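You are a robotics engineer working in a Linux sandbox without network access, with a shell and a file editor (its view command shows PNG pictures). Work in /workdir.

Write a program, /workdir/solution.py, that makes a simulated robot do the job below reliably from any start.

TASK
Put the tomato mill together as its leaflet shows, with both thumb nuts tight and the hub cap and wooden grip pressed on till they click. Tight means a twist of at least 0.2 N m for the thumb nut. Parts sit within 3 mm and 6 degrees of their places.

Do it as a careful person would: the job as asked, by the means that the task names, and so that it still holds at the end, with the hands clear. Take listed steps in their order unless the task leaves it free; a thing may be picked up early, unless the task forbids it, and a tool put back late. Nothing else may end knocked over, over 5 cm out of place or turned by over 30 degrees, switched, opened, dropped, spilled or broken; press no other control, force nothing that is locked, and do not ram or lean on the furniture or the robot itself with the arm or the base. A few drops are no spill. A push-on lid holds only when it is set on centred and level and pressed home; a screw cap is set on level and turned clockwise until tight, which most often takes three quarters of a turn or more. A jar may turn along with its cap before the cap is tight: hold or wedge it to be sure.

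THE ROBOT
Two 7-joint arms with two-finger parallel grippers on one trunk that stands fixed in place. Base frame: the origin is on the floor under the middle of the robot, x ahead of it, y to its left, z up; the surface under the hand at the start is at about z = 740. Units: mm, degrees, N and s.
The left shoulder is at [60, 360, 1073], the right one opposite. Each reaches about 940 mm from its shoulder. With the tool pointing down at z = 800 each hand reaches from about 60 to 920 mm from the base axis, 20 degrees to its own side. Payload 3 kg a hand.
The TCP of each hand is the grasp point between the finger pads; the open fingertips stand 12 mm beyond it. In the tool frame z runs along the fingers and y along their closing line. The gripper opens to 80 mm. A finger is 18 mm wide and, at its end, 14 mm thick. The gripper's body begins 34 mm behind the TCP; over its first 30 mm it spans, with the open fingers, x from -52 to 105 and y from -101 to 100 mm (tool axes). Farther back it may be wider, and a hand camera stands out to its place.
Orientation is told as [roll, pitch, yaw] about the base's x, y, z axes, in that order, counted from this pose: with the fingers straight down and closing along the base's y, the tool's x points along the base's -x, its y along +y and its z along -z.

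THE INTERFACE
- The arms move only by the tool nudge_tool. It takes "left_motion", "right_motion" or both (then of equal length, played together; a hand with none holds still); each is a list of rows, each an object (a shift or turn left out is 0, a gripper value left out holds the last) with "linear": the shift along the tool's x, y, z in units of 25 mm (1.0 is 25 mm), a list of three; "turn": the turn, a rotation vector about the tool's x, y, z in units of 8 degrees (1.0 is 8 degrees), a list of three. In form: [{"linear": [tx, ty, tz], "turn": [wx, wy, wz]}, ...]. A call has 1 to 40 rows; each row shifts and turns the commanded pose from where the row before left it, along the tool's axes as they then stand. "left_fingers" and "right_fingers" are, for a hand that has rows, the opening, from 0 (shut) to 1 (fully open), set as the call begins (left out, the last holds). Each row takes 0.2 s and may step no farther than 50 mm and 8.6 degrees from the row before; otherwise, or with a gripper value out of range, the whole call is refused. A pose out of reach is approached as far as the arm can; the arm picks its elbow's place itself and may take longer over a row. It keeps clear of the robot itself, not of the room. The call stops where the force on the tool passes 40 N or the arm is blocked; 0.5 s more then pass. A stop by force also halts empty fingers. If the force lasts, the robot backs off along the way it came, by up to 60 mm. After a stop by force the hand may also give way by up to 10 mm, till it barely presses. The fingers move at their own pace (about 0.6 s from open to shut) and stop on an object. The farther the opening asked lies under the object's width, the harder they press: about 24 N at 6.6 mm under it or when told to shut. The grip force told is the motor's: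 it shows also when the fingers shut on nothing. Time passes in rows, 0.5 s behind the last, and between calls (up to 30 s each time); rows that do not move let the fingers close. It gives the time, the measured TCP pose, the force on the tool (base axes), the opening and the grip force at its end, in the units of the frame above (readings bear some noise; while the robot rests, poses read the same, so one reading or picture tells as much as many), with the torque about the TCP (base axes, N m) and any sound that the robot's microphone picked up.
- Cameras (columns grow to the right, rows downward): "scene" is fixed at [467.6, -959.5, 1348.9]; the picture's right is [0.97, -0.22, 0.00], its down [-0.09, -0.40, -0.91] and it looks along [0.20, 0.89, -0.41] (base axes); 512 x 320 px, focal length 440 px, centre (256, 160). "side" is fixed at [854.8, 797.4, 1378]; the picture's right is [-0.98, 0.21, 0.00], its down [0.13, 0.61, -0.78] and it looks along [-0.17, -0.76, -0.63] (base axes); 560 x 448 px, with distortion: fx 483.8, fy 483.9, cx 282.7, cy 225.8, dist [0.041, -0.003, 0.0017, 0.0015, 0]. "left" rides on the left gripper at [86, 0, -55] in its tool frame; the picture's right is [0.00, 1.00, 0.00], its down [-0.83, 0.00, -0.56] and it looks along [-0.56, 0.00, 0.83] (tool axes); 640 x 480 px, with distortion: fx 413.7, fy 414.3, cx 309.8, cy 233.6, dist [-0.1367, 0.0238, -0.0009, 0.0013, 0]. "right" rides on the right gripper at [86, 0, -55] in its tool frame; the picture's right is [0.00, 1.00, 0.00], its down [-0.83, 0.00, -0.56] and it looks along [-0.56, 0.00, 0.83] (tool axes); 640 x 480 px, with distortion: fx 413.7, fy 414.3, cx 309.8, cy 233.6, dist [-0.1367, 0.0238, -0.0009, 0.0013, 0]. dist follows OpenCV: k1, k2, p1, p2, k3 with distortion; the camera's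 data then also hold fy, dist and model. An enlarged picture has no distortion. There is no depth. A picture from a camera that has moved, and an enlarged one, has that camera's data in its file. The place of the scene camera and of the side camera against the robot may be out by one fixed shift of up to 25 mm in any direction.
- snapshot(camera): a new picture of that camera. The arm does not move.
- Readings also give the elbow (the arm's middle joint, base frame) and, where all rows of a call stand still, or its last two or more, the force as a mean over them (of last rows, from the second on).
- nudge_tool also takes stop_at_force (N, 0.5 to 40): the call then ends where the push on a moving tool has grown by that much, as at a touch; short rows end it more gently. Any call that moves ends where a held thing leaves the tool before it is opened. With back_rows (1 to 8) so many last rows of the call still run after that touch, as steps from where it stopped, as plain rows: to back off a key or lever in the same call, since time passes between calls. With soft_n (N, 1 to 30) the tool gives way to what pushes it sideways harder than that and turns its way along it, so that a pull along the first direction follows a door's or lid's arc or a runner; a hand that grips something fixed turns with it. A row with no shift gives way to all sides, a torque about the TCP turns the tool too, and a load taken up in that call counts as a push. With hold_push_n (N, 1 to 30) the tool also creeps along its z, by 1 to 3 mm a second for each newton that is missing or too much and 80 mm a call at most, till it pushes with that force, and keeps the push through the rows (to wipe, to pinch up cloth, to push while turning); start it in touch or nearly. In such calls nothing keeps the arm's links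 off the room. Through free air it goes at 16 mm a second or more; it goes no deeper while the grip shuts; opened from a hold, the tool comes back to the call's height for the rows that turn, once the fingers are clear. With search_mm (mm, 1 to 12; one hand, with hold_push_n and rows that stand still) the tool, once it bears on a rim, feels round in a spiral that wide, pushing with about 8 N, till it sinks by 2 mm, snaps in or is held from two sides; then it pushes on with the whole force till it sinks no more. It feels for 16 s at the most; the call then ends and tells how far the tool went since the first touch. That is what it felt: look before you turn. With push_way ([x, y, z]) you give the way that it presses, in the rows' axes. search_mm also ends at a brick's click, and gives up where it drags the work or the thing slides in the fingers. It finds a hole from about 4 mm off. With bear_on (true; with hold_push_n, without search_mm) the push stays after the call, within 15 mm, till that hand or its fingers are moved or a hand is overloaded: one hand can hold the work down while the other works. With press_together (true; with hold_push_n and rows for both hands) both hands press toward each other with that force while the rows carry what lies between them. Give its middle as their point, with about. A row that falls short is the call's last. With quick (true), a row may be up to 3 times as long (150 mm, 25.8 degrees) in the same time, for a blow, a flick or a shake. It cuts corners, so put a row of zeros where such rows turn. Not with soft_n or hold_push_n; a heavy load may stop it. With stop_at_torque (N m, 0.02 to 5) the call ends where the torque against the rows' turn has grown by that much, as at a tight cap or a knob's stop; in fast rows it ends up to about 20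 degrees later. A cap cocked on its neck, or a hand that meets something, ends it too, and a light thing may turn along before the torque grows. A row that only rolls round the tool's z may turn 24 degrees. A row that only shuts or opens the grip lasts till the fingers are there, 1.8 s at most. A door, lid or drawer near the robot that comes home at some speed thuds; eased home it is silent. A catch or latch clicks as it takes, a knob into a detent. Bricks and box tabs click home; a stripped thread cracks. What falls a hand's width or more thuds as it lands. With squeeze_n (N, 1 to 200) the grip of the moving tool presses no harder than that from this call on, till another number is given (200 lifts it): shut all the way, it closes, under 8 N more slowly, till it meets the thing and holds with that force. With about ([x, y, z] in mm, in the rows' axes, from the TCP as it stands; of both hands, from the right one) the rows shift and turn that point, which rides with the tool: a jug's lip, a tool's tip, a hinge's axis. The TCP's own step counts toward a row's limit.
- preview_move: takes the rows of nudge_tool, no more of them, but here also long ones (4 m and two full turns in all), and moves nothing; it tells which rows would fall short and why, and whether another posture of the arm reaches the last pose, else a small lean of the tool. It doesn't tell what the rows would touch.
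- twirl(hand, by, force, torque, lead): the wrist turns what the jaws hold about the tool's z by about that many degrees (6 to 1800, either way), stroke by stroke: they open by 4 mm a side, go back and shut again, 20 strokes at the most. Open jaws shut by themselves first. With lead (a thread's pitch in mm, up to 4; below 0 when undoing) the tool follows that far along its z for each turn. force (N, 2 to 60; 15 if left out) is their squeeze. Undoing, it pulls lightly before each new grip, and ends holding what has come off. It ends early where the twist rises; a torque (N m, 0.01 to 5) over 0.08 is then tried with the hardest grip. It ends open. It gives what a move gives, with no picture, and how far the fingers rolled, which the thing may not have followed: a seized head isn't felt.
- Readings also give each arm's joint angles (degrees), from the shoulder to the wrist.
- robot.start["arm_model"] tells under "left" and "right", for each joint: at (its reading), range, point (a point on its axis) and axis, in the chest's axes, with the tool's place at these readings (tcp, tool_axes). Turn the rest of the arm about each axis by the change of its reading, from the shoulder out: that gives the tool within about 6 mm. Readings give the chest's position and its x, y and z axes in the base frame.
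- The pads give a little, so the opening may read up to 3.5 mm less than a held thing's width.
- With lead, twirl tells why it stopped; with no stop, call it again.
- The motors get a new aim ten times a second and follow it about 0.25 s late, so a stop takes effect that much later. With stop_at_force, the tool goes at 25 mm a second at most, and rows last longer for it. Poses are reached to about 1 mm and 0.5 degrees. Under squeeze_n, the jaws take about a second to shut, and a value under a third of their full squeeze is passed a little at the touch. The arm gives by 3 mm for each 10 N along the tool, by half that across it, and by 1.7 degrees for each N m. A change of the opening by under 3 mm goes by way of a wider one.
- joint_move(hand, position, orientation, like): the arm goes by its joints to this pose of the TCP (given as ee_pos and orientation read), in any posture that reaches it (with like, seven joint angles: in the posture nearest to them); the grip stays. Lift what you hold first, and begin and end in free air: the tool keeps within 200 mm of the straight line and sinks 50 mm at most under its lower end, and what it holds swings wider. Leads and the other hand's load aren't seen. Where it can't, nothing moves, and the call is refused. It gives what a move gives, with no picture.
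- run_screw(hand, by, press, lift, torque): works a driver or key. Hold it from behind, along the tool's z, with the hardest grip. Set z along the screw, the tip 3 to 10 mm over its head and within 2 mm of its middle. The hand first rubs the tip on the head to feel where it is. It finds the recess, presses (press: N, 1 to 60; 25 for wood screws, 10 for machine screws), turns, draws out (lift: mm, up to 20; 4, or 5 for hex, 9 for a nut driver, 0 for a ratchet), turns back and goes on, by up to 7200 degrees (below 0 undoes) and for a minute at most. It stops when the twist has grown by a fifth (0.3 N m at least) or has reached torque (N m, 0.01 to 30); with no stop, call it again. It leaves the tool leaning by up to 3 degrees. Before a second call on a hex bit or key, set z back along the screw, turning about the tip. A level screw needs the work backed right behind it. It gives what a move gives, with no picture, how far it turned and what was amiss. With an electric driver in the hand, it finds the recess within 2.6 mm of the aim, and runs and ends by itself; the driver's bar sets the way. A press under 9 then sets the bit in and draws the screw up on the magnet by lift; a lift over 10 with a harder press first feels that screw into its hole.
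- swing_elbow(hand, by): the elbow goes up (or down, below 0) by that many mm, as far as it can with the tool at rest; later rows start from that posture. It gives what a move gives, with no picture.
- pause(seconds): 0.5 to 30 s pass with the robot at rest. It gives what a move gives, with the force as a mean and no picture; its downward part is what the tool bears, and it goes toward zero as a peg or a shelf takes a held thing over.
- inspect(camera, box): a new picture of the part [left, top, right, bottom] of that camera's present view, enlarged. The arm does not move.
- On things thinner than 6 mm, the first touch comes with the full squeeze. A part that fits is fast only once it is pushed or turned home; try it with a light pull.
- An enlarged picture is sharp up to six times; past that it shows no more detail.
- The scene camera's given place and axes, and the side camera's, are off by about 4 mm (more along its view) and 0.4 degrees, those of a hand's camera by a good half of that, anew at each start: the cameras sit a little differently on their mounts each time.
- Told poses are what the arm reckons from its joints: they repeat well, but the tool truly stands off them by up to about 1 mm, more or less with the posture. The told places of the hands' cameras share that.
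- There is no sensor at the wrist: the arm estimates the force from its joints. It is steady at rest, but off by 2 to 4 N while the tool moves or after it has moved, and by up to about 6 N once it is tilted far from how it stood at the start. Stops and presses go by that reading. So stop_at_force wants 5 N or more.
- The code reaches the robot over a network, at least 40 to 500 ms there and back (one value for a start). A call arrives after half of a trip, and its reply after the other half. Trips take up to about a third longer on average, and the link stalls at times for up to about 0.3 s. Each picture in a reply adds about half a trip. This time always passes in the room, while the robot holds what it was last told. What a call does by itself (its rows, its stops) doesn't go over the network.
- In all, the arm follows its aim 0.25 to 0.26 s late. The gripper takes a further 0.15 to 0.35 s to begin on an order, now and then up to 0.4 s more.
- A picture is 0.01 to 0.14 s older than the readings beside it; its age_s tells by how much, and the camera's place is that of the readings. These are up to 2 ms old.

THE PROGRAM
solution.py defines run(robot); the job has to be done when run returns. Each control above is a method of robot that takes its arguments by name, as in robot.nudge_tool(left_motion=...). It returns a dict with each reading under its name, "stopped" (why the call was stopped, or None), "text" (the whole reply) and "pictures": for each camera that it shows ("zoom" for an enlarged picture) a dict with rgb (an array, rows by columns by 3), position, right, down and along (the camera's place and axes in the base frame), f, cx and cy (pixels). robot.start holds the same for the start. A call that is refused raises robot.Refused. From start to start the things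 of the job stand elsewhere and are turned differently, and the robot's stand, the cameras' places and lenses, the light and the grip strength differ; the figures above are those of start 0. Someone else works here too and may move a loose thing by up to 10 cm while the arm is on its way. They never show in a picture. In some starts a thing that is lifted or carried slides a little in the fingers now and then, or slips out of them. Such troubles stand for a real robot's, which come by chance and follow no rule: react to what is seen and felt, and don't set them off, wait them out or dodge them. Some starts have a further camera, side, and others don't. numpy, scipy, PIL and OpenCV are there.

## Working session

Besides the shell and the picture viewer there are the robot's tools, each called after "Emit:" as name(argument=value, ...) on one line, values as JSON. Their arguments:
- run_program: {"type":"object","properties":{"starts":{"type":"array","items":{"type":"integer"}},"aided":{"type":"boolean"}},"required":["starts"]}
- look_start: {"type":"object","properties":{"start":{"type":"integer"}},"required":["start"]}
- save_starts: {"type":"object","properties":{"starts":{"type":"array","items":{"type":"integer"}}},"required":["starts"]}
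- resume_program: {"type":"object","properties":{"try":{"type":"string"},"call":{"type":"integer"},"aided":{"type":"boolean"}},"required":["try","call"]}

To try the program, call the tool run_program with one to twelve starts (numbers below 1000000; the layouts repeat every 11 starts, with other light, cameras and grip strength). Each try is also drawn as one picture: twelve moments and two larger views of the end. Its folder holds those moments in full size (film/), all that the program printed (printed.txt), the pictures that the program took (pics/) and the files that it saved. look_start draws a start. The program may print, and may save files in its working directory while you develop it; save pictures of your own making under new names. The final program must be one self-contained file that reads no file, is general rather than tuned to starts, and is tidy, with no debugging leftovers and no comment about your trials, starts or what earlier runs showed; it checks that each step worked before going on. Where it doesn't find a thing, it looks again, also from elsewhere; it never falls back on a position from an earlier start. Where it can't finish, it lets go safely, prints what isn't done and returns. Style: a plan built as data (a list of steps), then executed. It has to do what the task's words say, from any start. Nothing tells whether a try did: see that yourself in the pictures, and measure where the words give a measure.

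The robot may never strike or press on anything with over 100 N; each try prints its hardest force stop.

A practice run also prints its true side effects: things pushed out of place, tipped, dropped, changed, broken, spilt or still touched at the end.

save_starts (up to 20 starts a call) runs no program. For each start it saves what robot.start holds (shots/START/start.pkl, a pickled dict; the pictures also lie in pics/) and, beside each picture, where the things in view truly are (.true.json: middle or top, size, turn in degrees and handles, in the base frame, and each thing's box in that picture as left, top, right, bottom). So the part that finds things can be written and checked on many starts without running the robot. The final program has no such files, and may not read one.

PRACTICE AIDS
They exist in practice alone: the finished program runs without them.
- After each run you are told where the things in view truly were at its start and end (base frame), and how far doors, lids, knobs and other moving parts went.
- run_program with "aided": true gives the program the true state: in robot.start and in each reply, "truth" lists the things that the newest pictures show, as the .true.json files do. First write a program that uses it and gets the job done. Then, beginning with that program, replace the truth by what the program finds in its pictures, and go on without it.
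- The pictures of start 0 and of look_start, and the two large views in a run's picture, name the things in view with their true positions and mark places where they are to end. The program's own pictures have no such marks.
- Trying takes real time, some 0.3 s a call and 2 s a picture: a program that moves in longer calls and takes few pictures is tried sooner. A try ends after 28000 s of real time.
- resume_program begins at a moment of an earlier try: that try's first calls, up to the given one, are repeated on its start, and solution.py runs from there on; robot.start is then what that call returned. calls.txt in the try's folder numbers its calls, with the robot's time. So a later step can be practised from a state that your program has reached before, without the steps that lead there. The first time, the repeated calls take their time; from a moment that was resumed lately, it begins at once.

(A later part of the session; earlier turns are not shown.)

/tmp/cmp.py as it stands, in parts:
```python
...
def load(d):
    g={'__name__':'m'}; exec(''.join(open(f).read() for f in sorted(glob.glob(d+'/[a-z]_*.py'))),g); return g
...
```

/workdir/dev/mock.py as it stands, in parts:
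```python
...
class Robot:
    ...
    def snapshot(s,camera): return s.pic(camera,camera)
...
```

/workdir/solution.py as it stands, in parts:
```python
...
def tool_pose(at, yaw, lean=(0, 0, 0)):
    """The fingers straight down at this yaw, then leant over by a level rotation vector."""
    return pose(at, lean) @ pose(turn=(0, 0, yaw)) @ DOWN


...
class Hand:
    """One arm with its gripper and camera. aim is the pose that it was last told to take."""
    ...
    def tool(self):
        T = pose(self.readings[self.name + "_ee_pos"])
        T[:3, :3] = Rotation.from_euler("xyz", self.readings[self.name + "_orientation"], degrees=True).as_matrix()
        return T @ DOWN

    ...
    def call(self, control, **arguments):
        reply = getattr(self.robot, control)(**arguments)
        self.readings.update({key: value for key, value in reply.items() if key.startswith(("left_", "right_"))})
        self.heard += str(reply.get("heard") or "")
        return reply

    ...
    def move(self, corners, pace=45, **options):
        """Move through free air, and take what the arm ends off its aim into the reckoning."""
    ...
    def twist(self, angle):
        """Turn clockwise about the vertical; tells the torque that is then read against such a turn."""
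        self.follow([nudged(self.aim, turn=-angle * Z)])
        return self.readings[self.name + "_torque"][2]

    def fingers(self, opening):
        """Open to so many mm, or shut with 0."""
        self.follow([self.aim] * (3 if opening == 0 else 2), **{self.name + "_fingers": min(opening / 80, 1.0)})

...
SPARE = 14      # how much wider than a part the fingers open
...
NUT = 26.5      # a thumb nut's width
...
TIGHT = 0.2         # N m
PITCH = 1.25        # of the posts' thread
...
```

View /workdir/runs/035_start44/film.png

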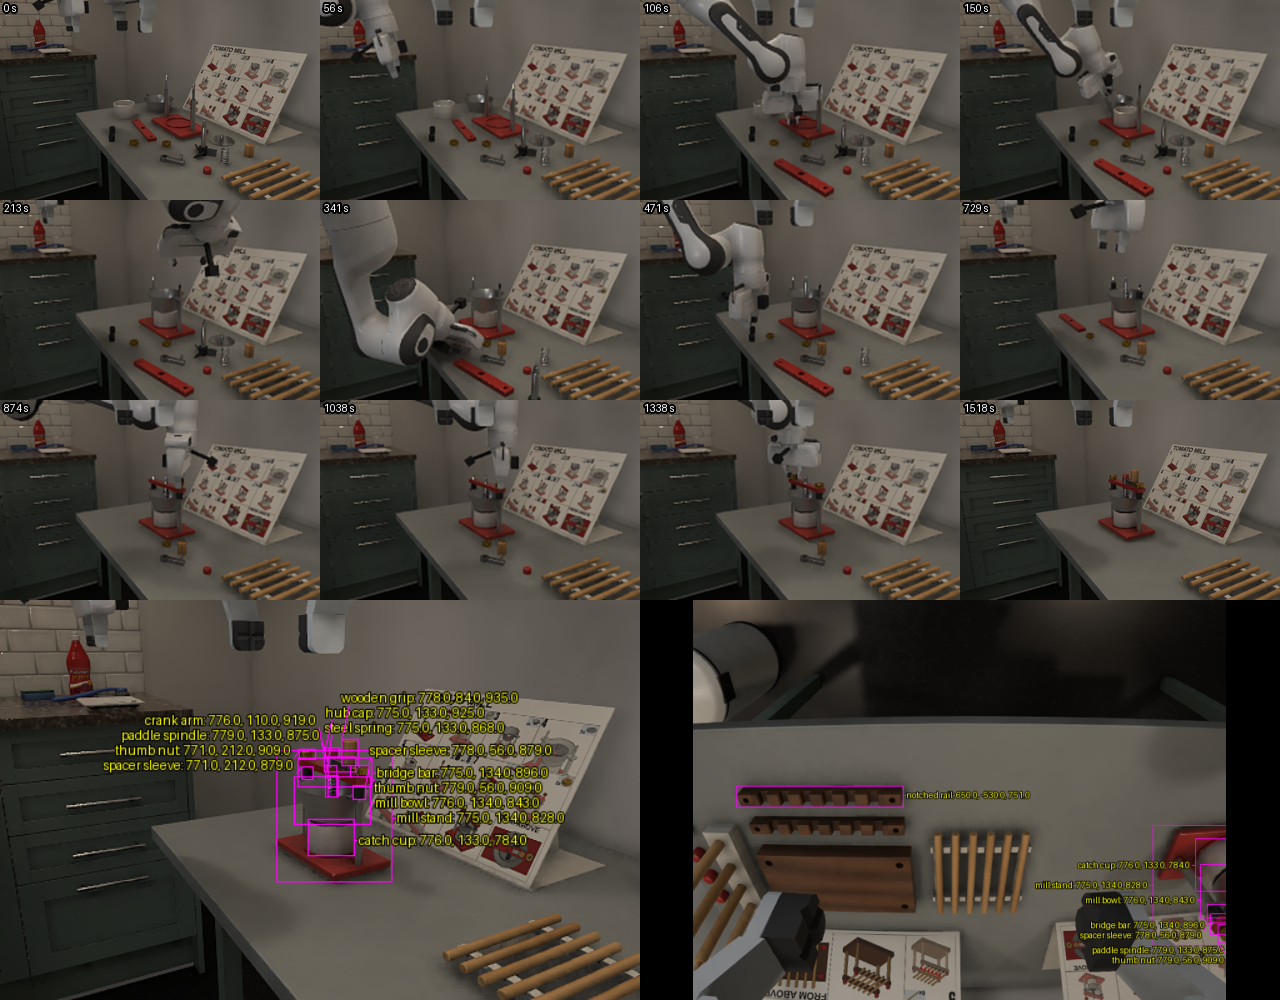

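```bash
cd /workdir; sed -n 2190,2243p solution.py; grep -n "def twist" -A14 solution.py; head -5 runs/035_start44/calls.txt; grep -n "twirl" runs/035_start4*/calls.txt runs/035_start50/calls.txt | cut -c1-260
```

```text
        self.let_go(hand)
        self.confirm(step, part, watchers)

    def screw_on(self, step):
        hand, part = self.left, self.lying_on(step, step.drop)
        if part and (self.sits(step, part, part.pose) or not part.idles):
            self.park(self.right)
            over = tool_pose(self.seat(step)[:3, 3] + 60 * Z, -40)
            self.travel(hand, over, NUT + SPARE)
            hand.move([over])
            self.views_of(step, part, part.pose, [hand])
        else:
            self.bring_on(step)
            part, hand.held = hand.held, None
            part.pose = hand.tool @ hand.carried
            hand.fingers(NUT + 8)
            self.park(self.right)
        part.idles = not self.run_down(self.seat(step)[:3, 3], part.pose[2, 3])
        hand.move([raised(hand.aim, 45)], 10)
        if part.idles:
            part.pose = None
            raise Trouble("the nut doesn't get tight")
        self.confirm(step, part, [hand])

    def run_down(self, seat, height):
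        """Turn the nut that stands at this height down to its seat; tells whether it got tight."""
        hand = self.left
        for _ in range(5):
            hand.move([tool_pose((*seat[:2], max(height, seat[2]) + 15), yaw_of(hand.aim))], 4)
            reply = hand.call("twirl", hand=hand.name, by=1800, force=25, torque=TIGHT + 0.15, lead=PITCH)
            hand.aim, height = hand.tool, height - PITCH * reply["fingers rolled"] / 360
            if reply["stopped"] or height < seat[2] - 1.5:
                for yaw in (20, 35):
                    if (torque := self.tighten(tool_pose(seat + 15 * Z, yaw))) >= TIGHT:
                        print(f"nut: resists a twist of {torque:.2f} N m")
                        return True
        return False

    def tighten(self, tool):
        """Twist a nut with the hardest grip, degree by degree; tells the most torque that it resists.

        The readings are offset and grainy, so their means are compared. The pads hold best against the
        nut's corners and slip in between, so the twist goes on over several of those.
        """
        hand, felt, most = self.left, [], 0
        hand.move([tool], 4)
        idle = np.mean([hand.twist(0) for _ in range(8)])
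        hand.fingers(0)
        while abs(hand.width - NUT) < 3 and len(felt) < 64 and most < TIGHT + 0.1:
            felt.append(hand.twist(1) - idle)
            most = max(most, sum(felt[-4:]) / 4)
        hand.fingers(NUT + SPARE)
        return most

722:    def twisted(self):
723-        """Whether the arm has wound itself toward its stops, which shortens its reach."""
724-        return self.cramped or abs(self.readings[self.name + "_joint angles"][0]) > 105
725-
726-    def bodies(self):
727-        return [(PALM, self.tool)] + finger_bodies(self.tool, self.width)
728-
729-    def call(self, control, **arguments):
730-        reply = getattr(self.robot, control)(**arguments)
731-        self.readings.update({key: value for key, value in reply.items() if key.startswith(("left_", "right_"))})
732-        self.heard += str(reply.get("heard") or "")
733-        return reply
734-
735-    def yaw(self, T):
736-        """The yaw of a pose, counted the way that the wrist can turn to it."""
--
831:    def twist(self, angle):
832-        """Turn clockwise about the vertical; tells the torque that is then read against such a turn."""
833-        self.follow([nudged(self.aim, turn=-angle * Z)])
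834-        return self.readings[self.name + "_torque"][2]
835-
836-    def fingers(self, opening):
837-        """Open to so many mm, or shut with 0."""
838-        self.follow([self.aim] * (3 if opening == 0 else 2), **{self.name + "_fingers": min(opening / 80, 1.0)})
839-
840-    def look(self, points=None):
841-        """A picture of all that the camera sees, or an enlarged one of these points."""
842-        if points is None:
843-            picture = self.call("snapshot", camera=self.name)["pictures"][self.name]
844-        else:
845-            spots = np.clip(self.wide.project(apply(self.wide.tool @ inverse(self.tool), points)), 0, self.wide.size)
1 1.7 s nudge_tool
2 3.3 s nudge_tool
3 3.5 s snapshot
4 5.6 s nudge_tool
5 5.9 s snapshot
runs/035_start41/calls.txt:342:342 622.2 s twirl
runs/035_start41/calls.txt:344:344 686.9 s twirl
runs/035_start41/calls.txt:346:346 725.6 s twirl
runs/035_start41/calls.txt:391:391 843.1 s twirl
runs/035_start41/calls.txt:393:393 906.6 s twirl
runs/035_start41/calls.txt:395:395 985.8 s twirl
runs/035_start42/calls.txt:423:423 802.1 s twirl
runs/035_start42/calls.txt:425:425 865.8 s twirl
runs/035_start42/calls.txt:427:427 926.5 s twirl
runs/035_start42/calls.txt:429:429 1002.9 s twirl
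runs/035_start42/calls.txt:489:489 1135.0 s twirl
runs/035_start42/calls.txt:491:491 1199.2 s twirl
runs/035_start42/calls.txt:493:493 1249.5 s twirl
runs/035_start43/calls.txt:406:406 884.0 s twirl
runs/035_start43/calls.txt:408:408 950.5 s twirl
runs/035_start43/calls.txt:410:410 1018.0 s twirl
runs/035_start43/calls.txt:447:447 1141.4 s twirl
runs/035_start43/calls.txt:449:449 1207.5 s twirl
runs/035_start43/calls.txt:451:451 1260.7 s twirl
runs/035_start44/calls.txt:466:466 873.6 s twirl
runs/035_start44/calls.txt:468:468 935.7 s twirl
runs/035_start44/calls.txt:470:470 974.4 s twirl
runs/035_start44/calls.txt:567:567 1144.7 s twirl
runs/035_start44/calls.txt:569:569 1206.9 s twirl
runs/035_start44/calls.txt:571:571 1243.5 s twirl
runs/035_start45/calls.txt:412:412 762.3 s twirl
runs/035_start45/calls.txt:414:414 828.9 s twirl
runs/035_start45/calls.txt:416:416 899.7 s twirl
runs/035_start45/calls.txt:459:459 1021.7 s twirl
runs/035_start45/calls.txt:461:461 1089.0 s twirl
runs/035_start45/calls.txt:463:463 1157.6 s twirl
runs/035_start46/calls.txt:448:448 803.1 s twirl
runs/035_start46/calls.txt:450:450 865.1 s twirl
runs/035_start46/calls.txt:452:452 939.7 s twirl
runs/035_start46/calls.txt:454:454 952.4 s twirl
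runs/035_start46/calls.txt:524:524 1083.3 s twirl
runs/035_start46/calls.txt:526:526 1145.2 s twirl
runs/035_start46/calls.txt:528:528 1205.5 s twirl
runs/035_start46/calls.txt:530:530 1226.6 s twirl
runs/035_start47/calls.txt:461:461 753.7 s twirl
runs/035_start47/calls.txt:463:463 815.9 s twirl
runs/035_start47/calls.txt:465:465 885.0 s twirl
runs/035_start47/calls.txt:528:528 1014.3 s twirl
runs/035_start47/calls.txt:530:530 1076.1 s twirl
runs/035_start47/calls.txt:532:532 1137.5 s twirl
runs/035_start48/calls.txt:360:360 673.8 s twirl
runs/035_start48/calls.txt:362:362 739.2 s twirl
runs/035_start48/calls.txt:364:364 811.2 s twirl
runs/035_start48/calls.txt:401:401 927.9 s twirl
runs/035_start48/calls.txt:403:403 993.3 s twirl
runs/035_start48/calls.txt:405:405 1032.2 s twirl
runs/035_start49/calls.txt:386:386 761.9 s twirl
runs/035_start49/calls.txt:388:388 827.5 s twirl
runs/035_start49/calls.txt:390:390 899.0 s twirl
runs/035_start49/calls.txt:436:436 1024.6 s twirl
runs/035_start49/calls.txt:438:438 1090.0 s twirl
runs/035_start49/calls.txt:440:440 1128.2 s twirl
runs/035_start50/calls.txt:319:319 563.6 s twirl
runs/035_start50/calls.txt:321:321 625.5 s twirl
runs/035_start50/calls.txt:323:323 692.8 s twirl
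runs/035_start50/calls.txt:361:361 802.7 s twirl
runs/035_start50/calls.txt:363:363 864.9 s twirl
runs/035_start50/calls.txt:365:365 940.5 s twirl
runs/035_start50/calls.txt:517:517 1121.6 s twirl
```

```bash
cd /workdir; sed -n 690,840p solution.py; tail -32 solution.py; sed -n '464,475p;540,568p' runs/035_start44/calls.txt; grep -n "class Job" -A22 solution.py
```

```text
def raised(T, height):
    return nudged(T, (0, 0, height))


class Hand:
    """One arm with its gripper and camera. aim is the pose that it was last told to take."""

    def __init__(self, robot, name, readings):
        self.robot, self.name, self.readings = robot, name, readings
        model = robot.start["arm_model"][name]
        self.shoulder = robot.start["chest position"] + np.array(model["point"][1]) @ robot.start["chest axes"]
        self.side = np.sign(self.shoulder[1])
        self.rolls = np.sort(-np.sign(np.dot(model["axis"][6], model["tool_axes"][2])) * np.array(model["range"][6]))
        self.home = tool_pose(self.shoulder + (400, -20 * self.side, 30), 0)
        self.posture = list(readings[name + "_joint angles"])
        self.aim, self.mount, self.grey = self.tool, CAMERA, None
        self.held, self.hold, self.heard, self.cramped = None, None, "", False
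        self.carried = None         # the held part's pose in the tool's frame
        self.wide = View(robot.start["pictures"][name], name, self.tool, self.width)

    @property
    def tool(self):
        T = pose(self.readings[self.name + "_ee_pos"])
        T[:3, :3] = Rotation.from_euler("xyz", self.readings[self.name + "_orientation"], degrees=True).as_matrix()
        return T @ DOWN

    @property
    def width(self):
        return self.readings[self.name + "_width"]

    @property
    def twisted(self):
        """Whether the arm has wound itself toward its stops, which shortens its reach."""
        return self.cramped or abs(self.readings[self.name + "_joint angles"][0]) > 105

    def bodies(self):
        return [(PALM, self.tool)] + finger_bodies(self.tool, self.width)

    def call(self, control, **arguments):
        reply = getattr(self.robot, control)(**arguments)
        self.readings.update({key: value for key, value in reply.items() if key.startswith(("left_", "right_"))})
        self.heard += str(reply.get("heard") or "")
        return reply

    def yaw(self, T):
        """The yaw of a pose, counted the way that the wrist can turn to it."""
        straight = heading(T[:3, 3] - self.shoulder) + self.rolls.mean()
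        return straight + wrap(yaw_of(T) - straight)

    def reach(self, T):
        """The way from the shoulder to the wrist's middle joint in this pose."""
        flange = T[:3, 3] - 210 * T[:3, 2] - self.shoulder
        return flange - 88 * unit(flange - (flange @ T[:3, 2]) * T[:3, 2])

    def forearm(self, T):
        """Points on the underside of the wrist and the forearm in this pose."""
        reach = self.reach(T)
        across, back = unit(np.cross(T[:3, 2], reach)), 0.42 * Z - 0.9 * unit(reach * (1, 1, 0))
        middles = np.array([(-50, 0), (0, 0), (50, 0), *itertools.product((-25, 25), (50, 100, 150))]) @ [across, back]
        return (self.shoulder + reach + middles[:, None] + BALL).reshape(-1, 3)

    def strain(self, T):
        """How awkward a pose is for the arm; infinite where it is out of reach."""
        stretch = np.linalg.norm(self.reach(T))
        roll = self.yaw(T) - heading(T[:3, 3] - self.shoulder)
        spare = min(roll - self.rolls[0], self.rolls[1] - roll)
        apart = flat(T[:3, 3] - 200 * T[:3, 2] - self.home[:3, 3] * (1, -1, 1))
        if not 280 < stretch < 715 or spare < 10 or apart < APART:
            return np.inf
        return 2 * max(stretch - 695, 0) + 0.7 * max(35 - spare, 0)

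    def line(self, start, goal, pace, swing=8):
        """Poses after start up to goal, at most pace mm and swing degrees apart."""
        a, b = (np.r_[T[:3, 3], lean_of(T), self.yaw(T)] for T in (start, goal))
        change = b - a
        count = max(np.linalg.norm(change[:3]) / pace, (np.linalg.norm(change[3:6]) + abs(change[6])) / swing, 1)
        count = int(np.ceil(count - 1e-6))
        return [tool_pose(p[:3], p[6], p[3:6]) for p in a + np.outer(np.arange(1, count + 1) / count, change)]

    def path(self, corners, pace, swing=8):
        return [T for a, b in zip([self.aim] + corners, corners) for T in self.line(a, b, pace, swing)]

    def rows(self, poses):
        steps = [inverse(a) @ b for a, b in zip([self.aim] + poses, poses)]
        return {self.name + "_motion": [{"linear": (s[:3, 3] / 25).tolist(), "turn": (turn_of(s) / 8).tolist()}
                                        for s in steps]}

    def can_follow(self, corners):
        """Ask the robot whether the arm gets through these poses."""
        return "fall short" not in self.call("preview_move", **self.rows(self.path(corners, 400, 60)))["text"]

    def follow(self, poses, **options):
        """Go through the poses; tells why the arm stopped, if it did."""
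        while poses:
            piece, poses = poses[:40], poses[40:]
            stopped = self.call("nudge_tool", **self.rows(piece), **options)["stopped"]
            emptied = "left the tool" in (stopped or "")
            if self.held and (emptied or self.width < 0.5 * self.hold.grasp.width):
                part, self.held, self.aim = self.held, None, self.tool
                part.pose = None
                raise Trouble(f"the {part.kind} slipped out of the fingers")
            if emptied:     # late news of a slip that is already known
                self.aim = self.tool
                poses = piece[np.argmin([np.linalg.norm(T - self.aim) for T in piece]):] + poses
            elif stopped:
                way = unit(piece[-1][:3, 3] - self.aim[:3, 3])
                straight = "stop_at_force" in options
                self.aim = nudged(self.aim, way * (way @ (self.tool - self.aim)[:3, 3])) if straight else self.tool
                return stopped
            else:
                self.aim = piece[-1]
        return None

    def move(self, corners, pace=45, **options):
        """Move through free air, and take what the arm ends off its aim into the reckoning."""
        stopped = self.follow(self.path(corners, pace), **options)
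        shift, turn = (self.tool - self.aim)[:3, 3], turn_of(self.tool @ inverse(self.aim))
        self.aim = nudged(self.aim, shift - 0.6 * np.clip(shift, -0.8, 0.8), turn - 0.6 * np.clip(turn, -0.4, 0.4))
        self.cramped = "blocked" in stopped if stopped else max(np.linalg.norm(shift), np.linalg.norm(turn)) > 12
        if stopped or self.cramped:
            raise Trouble(f"the {self.name} hand didn't get where it was sent ({stopped or 'out of reach'})")

    def untwist(self):
        """Go home by the joints, in the posture of the start."""
        if self.follow(self.path([raised(self.aim, max(self.home[2, 3] - self.aim[2, 3], 0))], 45)):
            raise Trouble(f"the {self.name} hand can't rise")
        self.aim = self.tool
        reply = self.call("joint_move", hand=self.name, position=self.home[:3, 3].tolist(), orientation=[0, 0, 0],
                          like=self.posture)
        self.aim, self.cramped = self.tool if reply["stopped"] else self.home, False

    def feel(self, goal, force=6, pace=2):
        """Move straight to the goal, gently; tells whether a touch ended the move."""
        return bool(self.follow(self.path([goal], pace), stop_at_force=force))

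    def rub(self, middle, radius, twist):
        """Go once round a small level circle, twisting to and fro."""
        self.follow([nudged(middle, radius * towards(angle), Z * twist * np.sin(np.radians(2 * angle)))
                     for angle in range(0, 360, 24)] + [middle] * 2)

    def twist(self, angle):
        """Turn clockwise about the vertical; tells the torque that is then read against such a turn."""
        self.follow([nudged(self.aim, turn=-angle * Z)])
        return self.readings[self.name + "_torque"][2]

    def fingers(self, opening):
        """Open to so many mm, or shut with 0."""
        self.follow([self.aim] * (3 if opening == 0 else 2), **{self.name + "_fingers": min(opening / 80, 1.0)})

    def look(self, points=None):
            elif hand.held:
                self.let_go(hand)

    def carry_out(self, step):
        """Do a step, taking stock anew after each trouble; tells whether it got done."""
        for attempt in range(TRIES):
            try:
                if attempt or self.bench.table is None:
                    self.clear_hands()
                    self.survey(step)
                if self.bench.stand.pose is None or self.bench.table is None:
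                    raise Trouble("the stand can't be found")
                getattr(self, step.action)(step)
                return True
            except self.troubles as trouble:
                print(f"{step.kind}: {trouble}")
        return False

    def finish(self):
        """Leave the hands empty and clear of the table."""
        for action in (self.clear_hands, lambda: self.park(self.right), lambda: self.park(self.left)):
            try:
                action()
            except self.troubles as trouble:
                print(trouble)


def run(robot):
    job = Job(robot)
    undone = list(itertools.dropwhile(job.carry_out, PLAN))
    job.finish()
    print("Not done: " + ", ".join(step.kind for step in undone) if undone else "The mill is put together.")
464 809.1 s nudge_tool
465 810.0 s nudge_tool
466 873.6 s twirl
467 874.5 s nudge_tool
468 935.7 s twirl
469 936.7 s nudge_tool
470 974.4 s twirl
471 980.8 s nudge_tool
472 981.7 s nudge_tool
473 982.6 s nudge_tool
474 983.6 s nudge_tool
475 984.5 s nudge_tool
540 1046.2 s nudge_tool
541 1047.2 s nudge_tool
542 1048.1 s nudge_tool
543 1049.1 s nudge_tool
544 1050.0 s nudge_tool
545 1051.5 s nudge_tool
546 1053.3 s nudge_tool
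547 1053.5 s inspect
548 1056.8 s nudge_tool
549 1057.1 s snapshot
550 1059.0 s nudge_tool
551 1059.2 s inspect
552 1060.8 s nudge_tool
553 1061.9 s nudge_tool
554 1063.4 s nudge_tool
555 1065.2 s nudge_tool
556 1066.7 s nudge_tool
557 1067.0 s inspect
558 1071.3 s nudge_tool
559 1072.2 s nudge_tool
560 1072.5 s inspect
561 1073.9 s nudge_tool
562 1075.0 s nudge_tool
563 1077.2 s nudge_tool
564 1077.4 s inspect
565 1079.2 s nudge_tool
566 1080.2 s nudge_tool
567 1144.7 s twirl
568 1145.6 s nudge_tool
1590:class Job:
1591-    def __init__(self, robot):
1592-        readings = dict(robot.start)
1593-        self.hands = self.left, self.right = [Hand(robot, name, readings) for name in ("left", "right")]
1594-        self.bench, self.troubles = Bench(), (Trouble, robot.Refused)
1595-
1596-    # ------------------------------------------------------------ moving and looking
1597-
1598-    def other(self, hand):
1599-        return self.right if hand is self.left else self.left
1600-
1601-    def travel(self, hand, goal, opening=None):
1602-        """Bring the hand over the goal."""
1603-        options = {} if opening is None else {hand.name + "_fingers": min(opening / 80, 1.0)}
1604-        for _ in range(2):
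1605-            if hand.twisted:
1606-                hand.untwist()
1607-            poses = route(hand, goal, self.bench.relief([hand.held]))
1608-            if options and hand.aim[2, 3] < poses[0][2, 3] - 20:
1609-                hand.move(poses[:1])
1610-            hand.move(poses, 25 if hand.held else 45, **options)
1611-            if not hand.twisted:
1612-                break
```

```bash
cd /workdir; grep -n 'Step("nut\|"nut"' solution.py | head; python3 - <<'E'
import pickle,glob,numpy as np
f=sorted(glob.glob('shots/*/start.pkl'))[0]
s=pickle.load(open(f,'rb'))
m=s['arm_model']['left']
sh=np.array(s["chest position"]) + np.array(m["point"][1]) @ np.array(s["chest axes"])
rolls=np.sort(-np.sign(np.dot(m["axis"][6], m["tool_axes"][2])) * np.array(m["range"][6]))
print(sh,rolls)
src=open('/tmp/final_v3.py').read()
src=src[:src.index('def run(robot):')]
src+=f'''
def run(robot):
    print(robot.start["text"][:1500])
    hand = Hand.__new__(Hand)
    hand.robot, hand.name, hand.readings = robot, "left", dict(robot.start)
    hand.shoulder, hand.rolls = np.array({sh.tolist()}), np.array({rolls.tolist()})
    hand.held, hand.heard, hand.cramped = None, "", False
    hand.aim = hand.tool
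    at = hand.tool[:3, 3].copy()
    def nuts():
        reply = robot.snapshot(camera="scene")
        print([{{k: v for k, v in t.items() if k != "box"}} for t in reply.get("truth", []) if "nut" in str(t) or "stand" in str(t)])
    nuts()
    for yaw in (20, 35, 20):
        felt, most, widths = [], 0, []
        hand.move([tool_pose((at[0], at[1], 917), yaw)], 4)
        idles = [hand.twist(0) for _ in range(8)]
        idle = np.mean(idles)
        hand.fingers(0)
        while abs(hand.width - NUT) < 3 and len(felt) < 64 and most < TIGHT + 0.1:
            felt.append(hand.twist(1) - idle)
            widths.append(hand.width)
            most = max(most, sum(felt[-4:]) / 4)
        force = hand.readings["left_force"], hand.readings["left_gripper_force"]
        hand.fingers(NUT + SPARE)
        after = [hand.twist(0) for _ in range(4)]
        print("yaw", yaw, "most", round(most, 3), "idle", idles, "after", after, force)
        print(" felt", np.round(felt, 2).tolist())
        print(" widths", widths)
        nuts()
    print(hand.call("twirl", hand="left", by=180, force=25, torque=0.35, lead=PITCH)["text"][:1200])
    nuts()
'''
open('solution.py','w').write(src)
E
python3 -c "import solution"
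```

```text
253:    "nut": Shape([Solid([(8, 0), (8, 4.4), (13.5, 4.4), (13.5, 13.8)], tone="brass"),
929:    "nut": Kind(0, False, [Z, X, -Z], pinches(NUT, [9], 6, leeway=48)
1086:        self.parts = [Part(kind) for kind in KINDS for _ in range(2 if kind in ("nut", "sleeve") else 1)]
1573:    Fitting("screw_on", "nut", "stand", (POST, 0, 162), entry=14, drop=7),
1574:    Fitting("screw_on", "nut", "stand", (-POST, 0, 162), entry=14, drop=7),
[  60.   359.9 1073.1] [-209.  119.]
```

Emit:
resume_program(try="035_start44", call=470, aided=true)

```text
start 44: the program ran to its end; ended at 1127 s after 145 calls; force stops 0; side effects: none; picture: runs/036_start44/film.png
truly, at the start (base frame, mm): mill stand middle [819.0, 119.0, 828.0], turned -89.0 degrees; catch cup middle [705.0, 332.0, 766.0], turned -82.0 degrees; mill bowl middle [860.0, 332.0, 765.0], turned -90.0 degrees; sieve disc middle [878.0, -37.0, 750.0], turned -85.0 degrees; paddle spindle middle [768.0, -77.0, 791.0], turned -83.0 degrees; steel spring middle [789.0, -148.0, 760.0], turned -71.0 degrees; bridge bar middle [700.0, 154.0, 746.0], turned -98.0 degrees; spacer sleeve middle [580.0, 129.0, 751.0], turned -86.0 degrees; spacer sleeve middle [604.0, 188.0, 751.0], turned -55.0 degrees; crank arm middle [672.0, -78.0, 754.0], turned -56.0 degrees; thumb nut middle [628.0, 68.0, 747.0], turned -33.0 degrees; thumb nut middle [709.0, 14.0, 747.0], turned -19.0 degrees; hub cap middle [719.0, -163.0, 747.0], turned -124.0 degrees; wooden grip middle [876.0, -149.0, 758.0], turned -91.0 degrees; drying rod middle [810.0, -222.0, 758.0], turned -90.0 degrees; drying rod middle [810.0, -249.0, 758.0], turned -90.0 degrees
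truly, at the end (base frame, mm): mill stand middle [775.0, 133.0, 828.0], turned -88.0 degrees; catch cup middle [776.0, 132.0, 784.0], turned -81.0 degrees; mill bowl middle [776.0, 133.0, 843.0], turned -88.0 degrees; sieve disc middle [776.0, 132.0, 831.0], turned -113.0 degrees; paddle spindle middle [779.0, 133.0, 875.0], turned 152.0 degrees; steel spring middle [775.0, 132.0, 868.0], turned -70.0 degrees; bridge bar middle [775.0, 133.0, 896.0], turned -88.0 degrees; spacer sleeve middle [777.0, 55.0, 879.0], turned -85.0 degrees; spacer sleeve middle [772.0, 211.0, 879.0], turned -53.0 degrees; crank arm middle [672.0, -78.0, 754.0], turned -56.0 degrees; thumb nut middle [778.0, 55.0, 909.0], turned -91.0 degrees; thumb nut middle [709.0, 14.0, 747.0], turned -19.0 degrees; hub cap middle [719.0, -163.0, 747.0], turned -124.0 degrees; wooden grip middle [721.0, -49.0, 758.0], turned -91.0 degrees; mill leaflet middle [1054.0, 85.0, 873.0], turned -89.0 degrees; drying rod middle [810.0, -222.0, 758.0], turned -90.0 degrees
.01, 0.05, 0.05, -0.11, -0.07, -0.04, 0.12, 0.27, 0.3, 0.37, 0.37]
 widths [26.2, 26.2, 26.5, 26.5, 26.5, 26.5, 26.5, 26.2, 26.2, 26.2, 26.2, 26.2, 26.2, 25.9, 25.9, 25.9, 25.9, 25.7, 25.7, 25.9, 25.7, 25.7]
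[{'name': 'mill stand', 'centre': [775.0, 133.0, 828.0], 'size': [190.0, 115.0, 176.0], 'yaw': -87.0, 'tilt': 0, 'foot_top_z': [740.0, 916.0]}, {'name': 'thumb nut', 'centre': [779.0, 55.0, 909.0], 'size': [27.0, 27.0, 14.0], 'yaw': -90.0, 'tilt': 0, 'foot_top_z': [902.0, 916.0]}, {'name': 'thumb nut', 'centre': [709.0, 14.0, 747.0], 'size': [27.0, 27.0, 14.0], 'yaw': -19.0, 'tilt': 0, 'foot_top_z': [740.0, 754.0]}]
yaw 20 most 0.328 idle [-0.33, -0.31, -0.3, -0.3, -0.31, -0.31, -0.33, -0.33] after [-0.2, -0.18, -0.16, -0.18] ([-0.5, 2.4, -0.9], 22.5)
 felt [0.04, 0.08, 0.14, 0.29, 0.24, 0.32, 0.32, 0.44]
 widths [25.9, 25.9, 25.7, 25.7, 25.7, 25.9, 25.7, 25.7]
[{'name': 'mill stand', 'centre': [775.0, 133.0, 828.0], 'size': [190.0, 115.0, 176.0], 'yaw': -87.0, 'tilt': 0, 'foot_top_z': [740.0, 916.0]}, {'name': 'thumb nut', 'centre': [779.0, 55.0, 909.0], 'size': [27.0, 27.0, 14.0], 'yaw': -91.0, 'tilt': 0, 'foot_top_z': [902.0, 916.0]}, {'name': 'thumb nut', 'centre': [709.0, 14.0, 747.0], 'size': [27.0, 27.0, 14.0], 'yaw': -19.0, 'tilt': 0, 'foot_top_z': [740.0, 754.0]}]
time_s: 1126.5
left_ee_pos: [778.2, 55.3, 917.4]
left_orientation: [0.0, 0.2, -168.3]
left_force: [-0.3, 1.8, -0.4]
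left_mean force: [0.15, 1.32, -0.29]
left_torque: [-0.32, -0.11, -0.17]
left_width: 40.8
left_gripper_force: 0.1
left_joint angles: [9.8, 56.6, 23.8, 57.2, -21.2, 69.7, -137.2]
left_elbow: [355.0, 275.0, 1184.0]
right_ee_pos: [460.7, -340.1, 1103.8]
right_orientation: [0.0, -0.2, 0.3]
right_force: [0.5, -1.1, 0.7]
right_mean force: [0.22, -1.14, 0.6]
right_torque: [0.03, 0.08, -0.02]
right_width: 79.9
right_gripper_force: 0.0
right_joint angles: [30.3, -30.2, -24.4, 141.1, -13.0, 67.1, 13.7]
right_elbow: [-3.9, -437.1, 1383.6]
chest position: [-0.0, 0.1, 1073.0]
chest axes: [[1.0, 0.0, 0.0], [0.0, 1.0, 0.0], [0.0, 0.0, 1.0]]
fingers rolled: 180.0
strokes: 2
[{'name': 'mill stand', 'centre': [775.0, 133.0, 828.0], 'size': [190.0, 115.0, 176.0], 'yaw': -88.0, 'tilt': 0, 'foot_top_z': [740.0, 916.0]}, {'name': 'thumb nut', 'centre': [778.0, 55.0, 909.0], 'size': [27.0, 27.0, 14.0], 'yaw': -91.0, 'tilt': 0, 'foot_top_z': [902.0, 916.0]}, {'name': 'thumb nut', 'centre': [709.0, 14.0, 747.0], 'size': [27.0, 27.0, 14.0], 'yaw': -19.0, 'tilt': 0, 'foot_top_z': [740.0, 754.0]}]
```

```bash
cd /workdir; cp solution.py /tmp/probe44.py; cp /tmp/final_v3.py solution.py; cat runs/036_start44/printed.txt | cut -c1-900
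```

```text
time_s: 974.4
left_ee_pos: [779.6, 55.6, 917.4]
left_orientation: [0.0, -0.1, 159.8]
left_force: [-1.0, 3.1, -0.8]
left_mean force: [-0.82, 3.25, -0.45]
left_torque: [-0.33, 0.02, -0.1]
left_width: 40.2
left_gripper_force: 0.0
left_joint angles: [8.5, 58.1, 27.1, 55.6, -24.1, 71.2, -168.3]
left_elbow: [358.0, 278.0, 1178.0]
right_ee_pos: [460.7, -340.2, 1103.8]
right_orientation: [0.0, -0.2, 0.3]
right_force: [-0.1, -1.2, 0.3]
right_mean force: [0.18, -1.36, 0.65]
right_torque: [-0.04, -0.12, -0.1]
right_width: 79.9
right_gripper_force: 0.2
right_joint angles: [30.4, -30.2, -24.4, 141.1, -13.0, 67.1, 13.8]
right_elbow: [-3.9, -437.1, 1383.6]
chest position: [-0.0, 0.1, 1073.0]
chest axes: [[1.0, 0.0, 0.0], [0.0, 1.0, 0.0], [0.0, 0.0, 1.0]]
fingers rolled: 320.0
strokes: 4
stopped: the twist at the wrist rose to the torque asked for
[{'name': 'mill stand', 'centre': [775.0, 133.0, 828.0], 'size': [190.0, 115.0, 176.0], 'yaw': -87.0, 'tilt': 0, 'foot_top_z': [740.0, 916.0]}, {'name': 'thumb nut', 'centre': [779.0, 55.0, 909.0], 'size': [27.0, 27.0, 14.0], 'yaw': -86.0, 'tilt': 0, 'foot_top_z': [902.0, 916.0]}, {'name': 'thumb nut', 'centre': [709.0, 14.0, 747.0], 'size': [27.0, 27.0, 14.0], 'yaw': -19.0, 'tilt': 0, 'foot_top_z': [740.0, 754.0]}]
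yaw 20 most 0.255 idle [-0.31, -0.31, -0.29, -0.32, -0.32, -0.31, -0.31, -0.31] after [-0.19, -0.18, -0.17, -0.18] ([-0.3, 2.7, -2.9], 22.0)
 felt [0.2, 0.16, 0.24, 0.25, 0.2, 0.18, 0.1, 0.04, 0.12, 0.05, 0.16, 0.16, 0.14, 0.13, 0.17, 0.16, 0.13, 0.21, 0.13, 0.12, 0.06, 0.01, 0.05, 0.05, -0.03, 0.01, 0.0, 0.01, -0.06, -0.11, 0.01, 0.0, 0.02, 0.12, 0.11, 0.24, 0.13, 0.1, 0.13, 0.27, 0.22, 0.19, 0.18, 0.22, 0.19, 0.19, 0.2, 0.21, 0.13, 0.03, 0.04, 0.0, 0.08, 0.16, 0.04, 0.11, 0.16, 0.14, 0.15, 0.05, 0.17, 0.2, 0.32, 0.33]
 widths [25.7, 25.7, 25.7, 25.7, 25.9, 25.9, 25.9, 25.9, 26.2, 26.2, 26.2, 26.2, 26.2, 26.2, 26.2, 26.5, 26.5, 26.5, 26.5, 26.5, 26.2, 26.2, 26.2, 26.2, 26.2, 26.2, 25.9, 25.9, 25.9, 25.9, 25.7, 25.7, 25.7, 25.7, 25.7, 25.7, 25.9, 25.9, 25.9, 25.9, 26.2, 26.2, 26.2, 26.2, 26.2, 26.2, 26.2, 26.5, 26.5, 26.5, 26.5, 26.2, 26.2, 26.2, 26.2, 26.2, 26.2, 26.2, 25.9, 25.9, 25.9, 25.7, 25.7, 25.7]
[{'name': 'mill stand', 'centre': [775.0, 133.0, 828.0], 'size': [190.0, 115.0, 176.0], 'yaw': -87.0, 'tilt': 0, 'foot_top_z': [740.0, 916.0]}, {'name': 'thumb nut', 'centre': [779.0, 55.0, 909.0], 'size': [27.0, 27.0, 14.0], 'yaw': -90.0, 'tilt': 0, 'foot_top_z': [902.0, 916.0]}, {'name': 'thumb nut', 'centre': [709.0, 14.0, 747.0], 'size': [27.0, 27.0, 14.0], 'yaw': -19.0, 'tilt': 0, 'foot_top_z': [740.0, 754.0]}]
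yaw 35 most 0.33 idle [-0.26, -0.27, -0.24, -0.25, -0.25, -0.23, -0.22, -0.22] after [-0.21, -0.22, -0.22, -0.21] ([-0.2, 1.3, -1.1], 22.1)
 felt [0.2, 0.12, 0.2, 0.16, 0.15, 0.12, 0.09, 0.1, 0.04, -0.03, 0.03, 0.01, 0.05, 0.05, -0.11, -0.07, -0.04, 0.12, 0.27, 0.3, 0.37, 0.37]
 widths [26.2, 26.2, 26.5, 26.5, 26.5, 26.5, 26.5, 26.2, 26.2, 26.2, 26.2, 26.2, 26.2, 25.9, 25.9, 25.9, 25.9, 25.7, 25.7, 25.9, 25.7, 25.7]
[{'name': 'mill stand', 'centre': [775.0, 133.0, 828.0], 'size': [190.0, 115.0, 176.0], 'yaw': -87.0, 'tilt': 0, 'foot_top_z': [740.0, 916.0]}, {'name': 'thumb nut', 'centre': [779.0, 55.0, 909.0], 'size': [27.0, 27.0, 14.0], 'yaw': -90.0, 'tilt': 0, 'foot_top_z': [902.0, 916.0]}, {'name': 'thumb nut', 'centre': [709.0, 14.0, 747.0], 'size': [27.0, 27.0, 14.0], 'yaw': -19.0, 'tilt': 0, 'foot_top_z': [740.0, 754.0]}]
yaw 20 most 0.328 idle [-0.33, -0.31, -0.3, -0.3, -0.31, -0.31, -0.33, -0.33] after [-0.2, -0.18, -0.16, -0.18] ([-0.5, 2.4, -0.9], 22.5)
 felt [0.04, 0.08, 0.14, 0.29, 0.24, 0.32, 0.32, 0.44]
 widths [25.9, 25.9, 25.7, 25.7, 25.7, 25.9, 25.7, 25.7]
[{'name': 'mill stand', 'centre': [775.0, 133.0, 828.0], 'size': [190.0, 115.0, 176.0], 'yaw': -87.0, 'tilt': 0, 'foot_top_z': [740.0, 916.0]}, {'name': 'thumb nut', 'centre': [779.0, 55.0, 909.0], 'size': [27.0, 27.0, 14.0], 'yaw': -91.0, 'tilt': 0, 'foot_top_z': [902.0, 916.0]}, {'name': 'thumb nut', 'centre': [709.0, 14.0, 747.0], 'size': [27.0, 27.0, 14.0], 'yaw': -19.0, 'tilt': 0, 'foot_top_z': [740.0, 754.0]}]
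time_s: 1126.5
left_ee_pos: [778.2, 55.3, 917.4]
left_orientation: [0.0, 0.2, -168.3]
left_force: [-0.3, 1.8, -0.4]
left_mean force: [0.15, 1.32, -0.29]
left_torque: [-0.32, -0.11, -0.17]
left_width: 40.8
left_gripper_force: 0.1
left_joint angles: [9.8, 56.6, 23.8, 57.2, -21.2, 69.7, -137.2]
left_elbow: [355.0, 275.0, 1184.0]
right_ee_pos: [460.7, -340.1, 1103.8]
right_orientation: [0.0, -0.2, 0.3]
right_force: [0.5, -1.1, 0.7]
right_mean force: [0.22, -1.14, 0.6]
right_torque: [0.03, 0.08, -0.02]
right_width: 79.9
right_gripper_force: 0.0
right_joint angles: [30.3, -30.2, -24.4, 141.1, -13.0, 67.1, 13.7]
right_elbow: [-3.9, -437.1, 1383.6]
chest position: [-0.0, 0.1, 1073.0]
chest axes: [[1.0, 0.0, 0.0], [0.0, 1.0, 0.0], [0.0, 0.0, 1.0]]
fingers rolled: 180.0
strokes: 2
[{'name': 'mill stand', 'centre': [775.0, 133.0, 828.0], 'size': [190.0, 115.0, 176.0], 'yaw': -88.0, 'tilt': 0, 'foot_top_z': [740.0, 916.0]}, {'name': 'thumb nut', 'centre': [778.0, 55.0, 909.0], 'size': [27.0, 27.0, 14.0], 'yaw': -91.0, 'tilt': 0, 'foot_top_z': [902.0, 916.0]}, {'name': 'thumb nut', 'centre': [709.0, 14.0, 747.0], 'size': [27.0, 27.0, 14.0], 'yaw': -19.0, 'tilt': 0, 'foot_top_z': [740.0, 754.0]}]
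```

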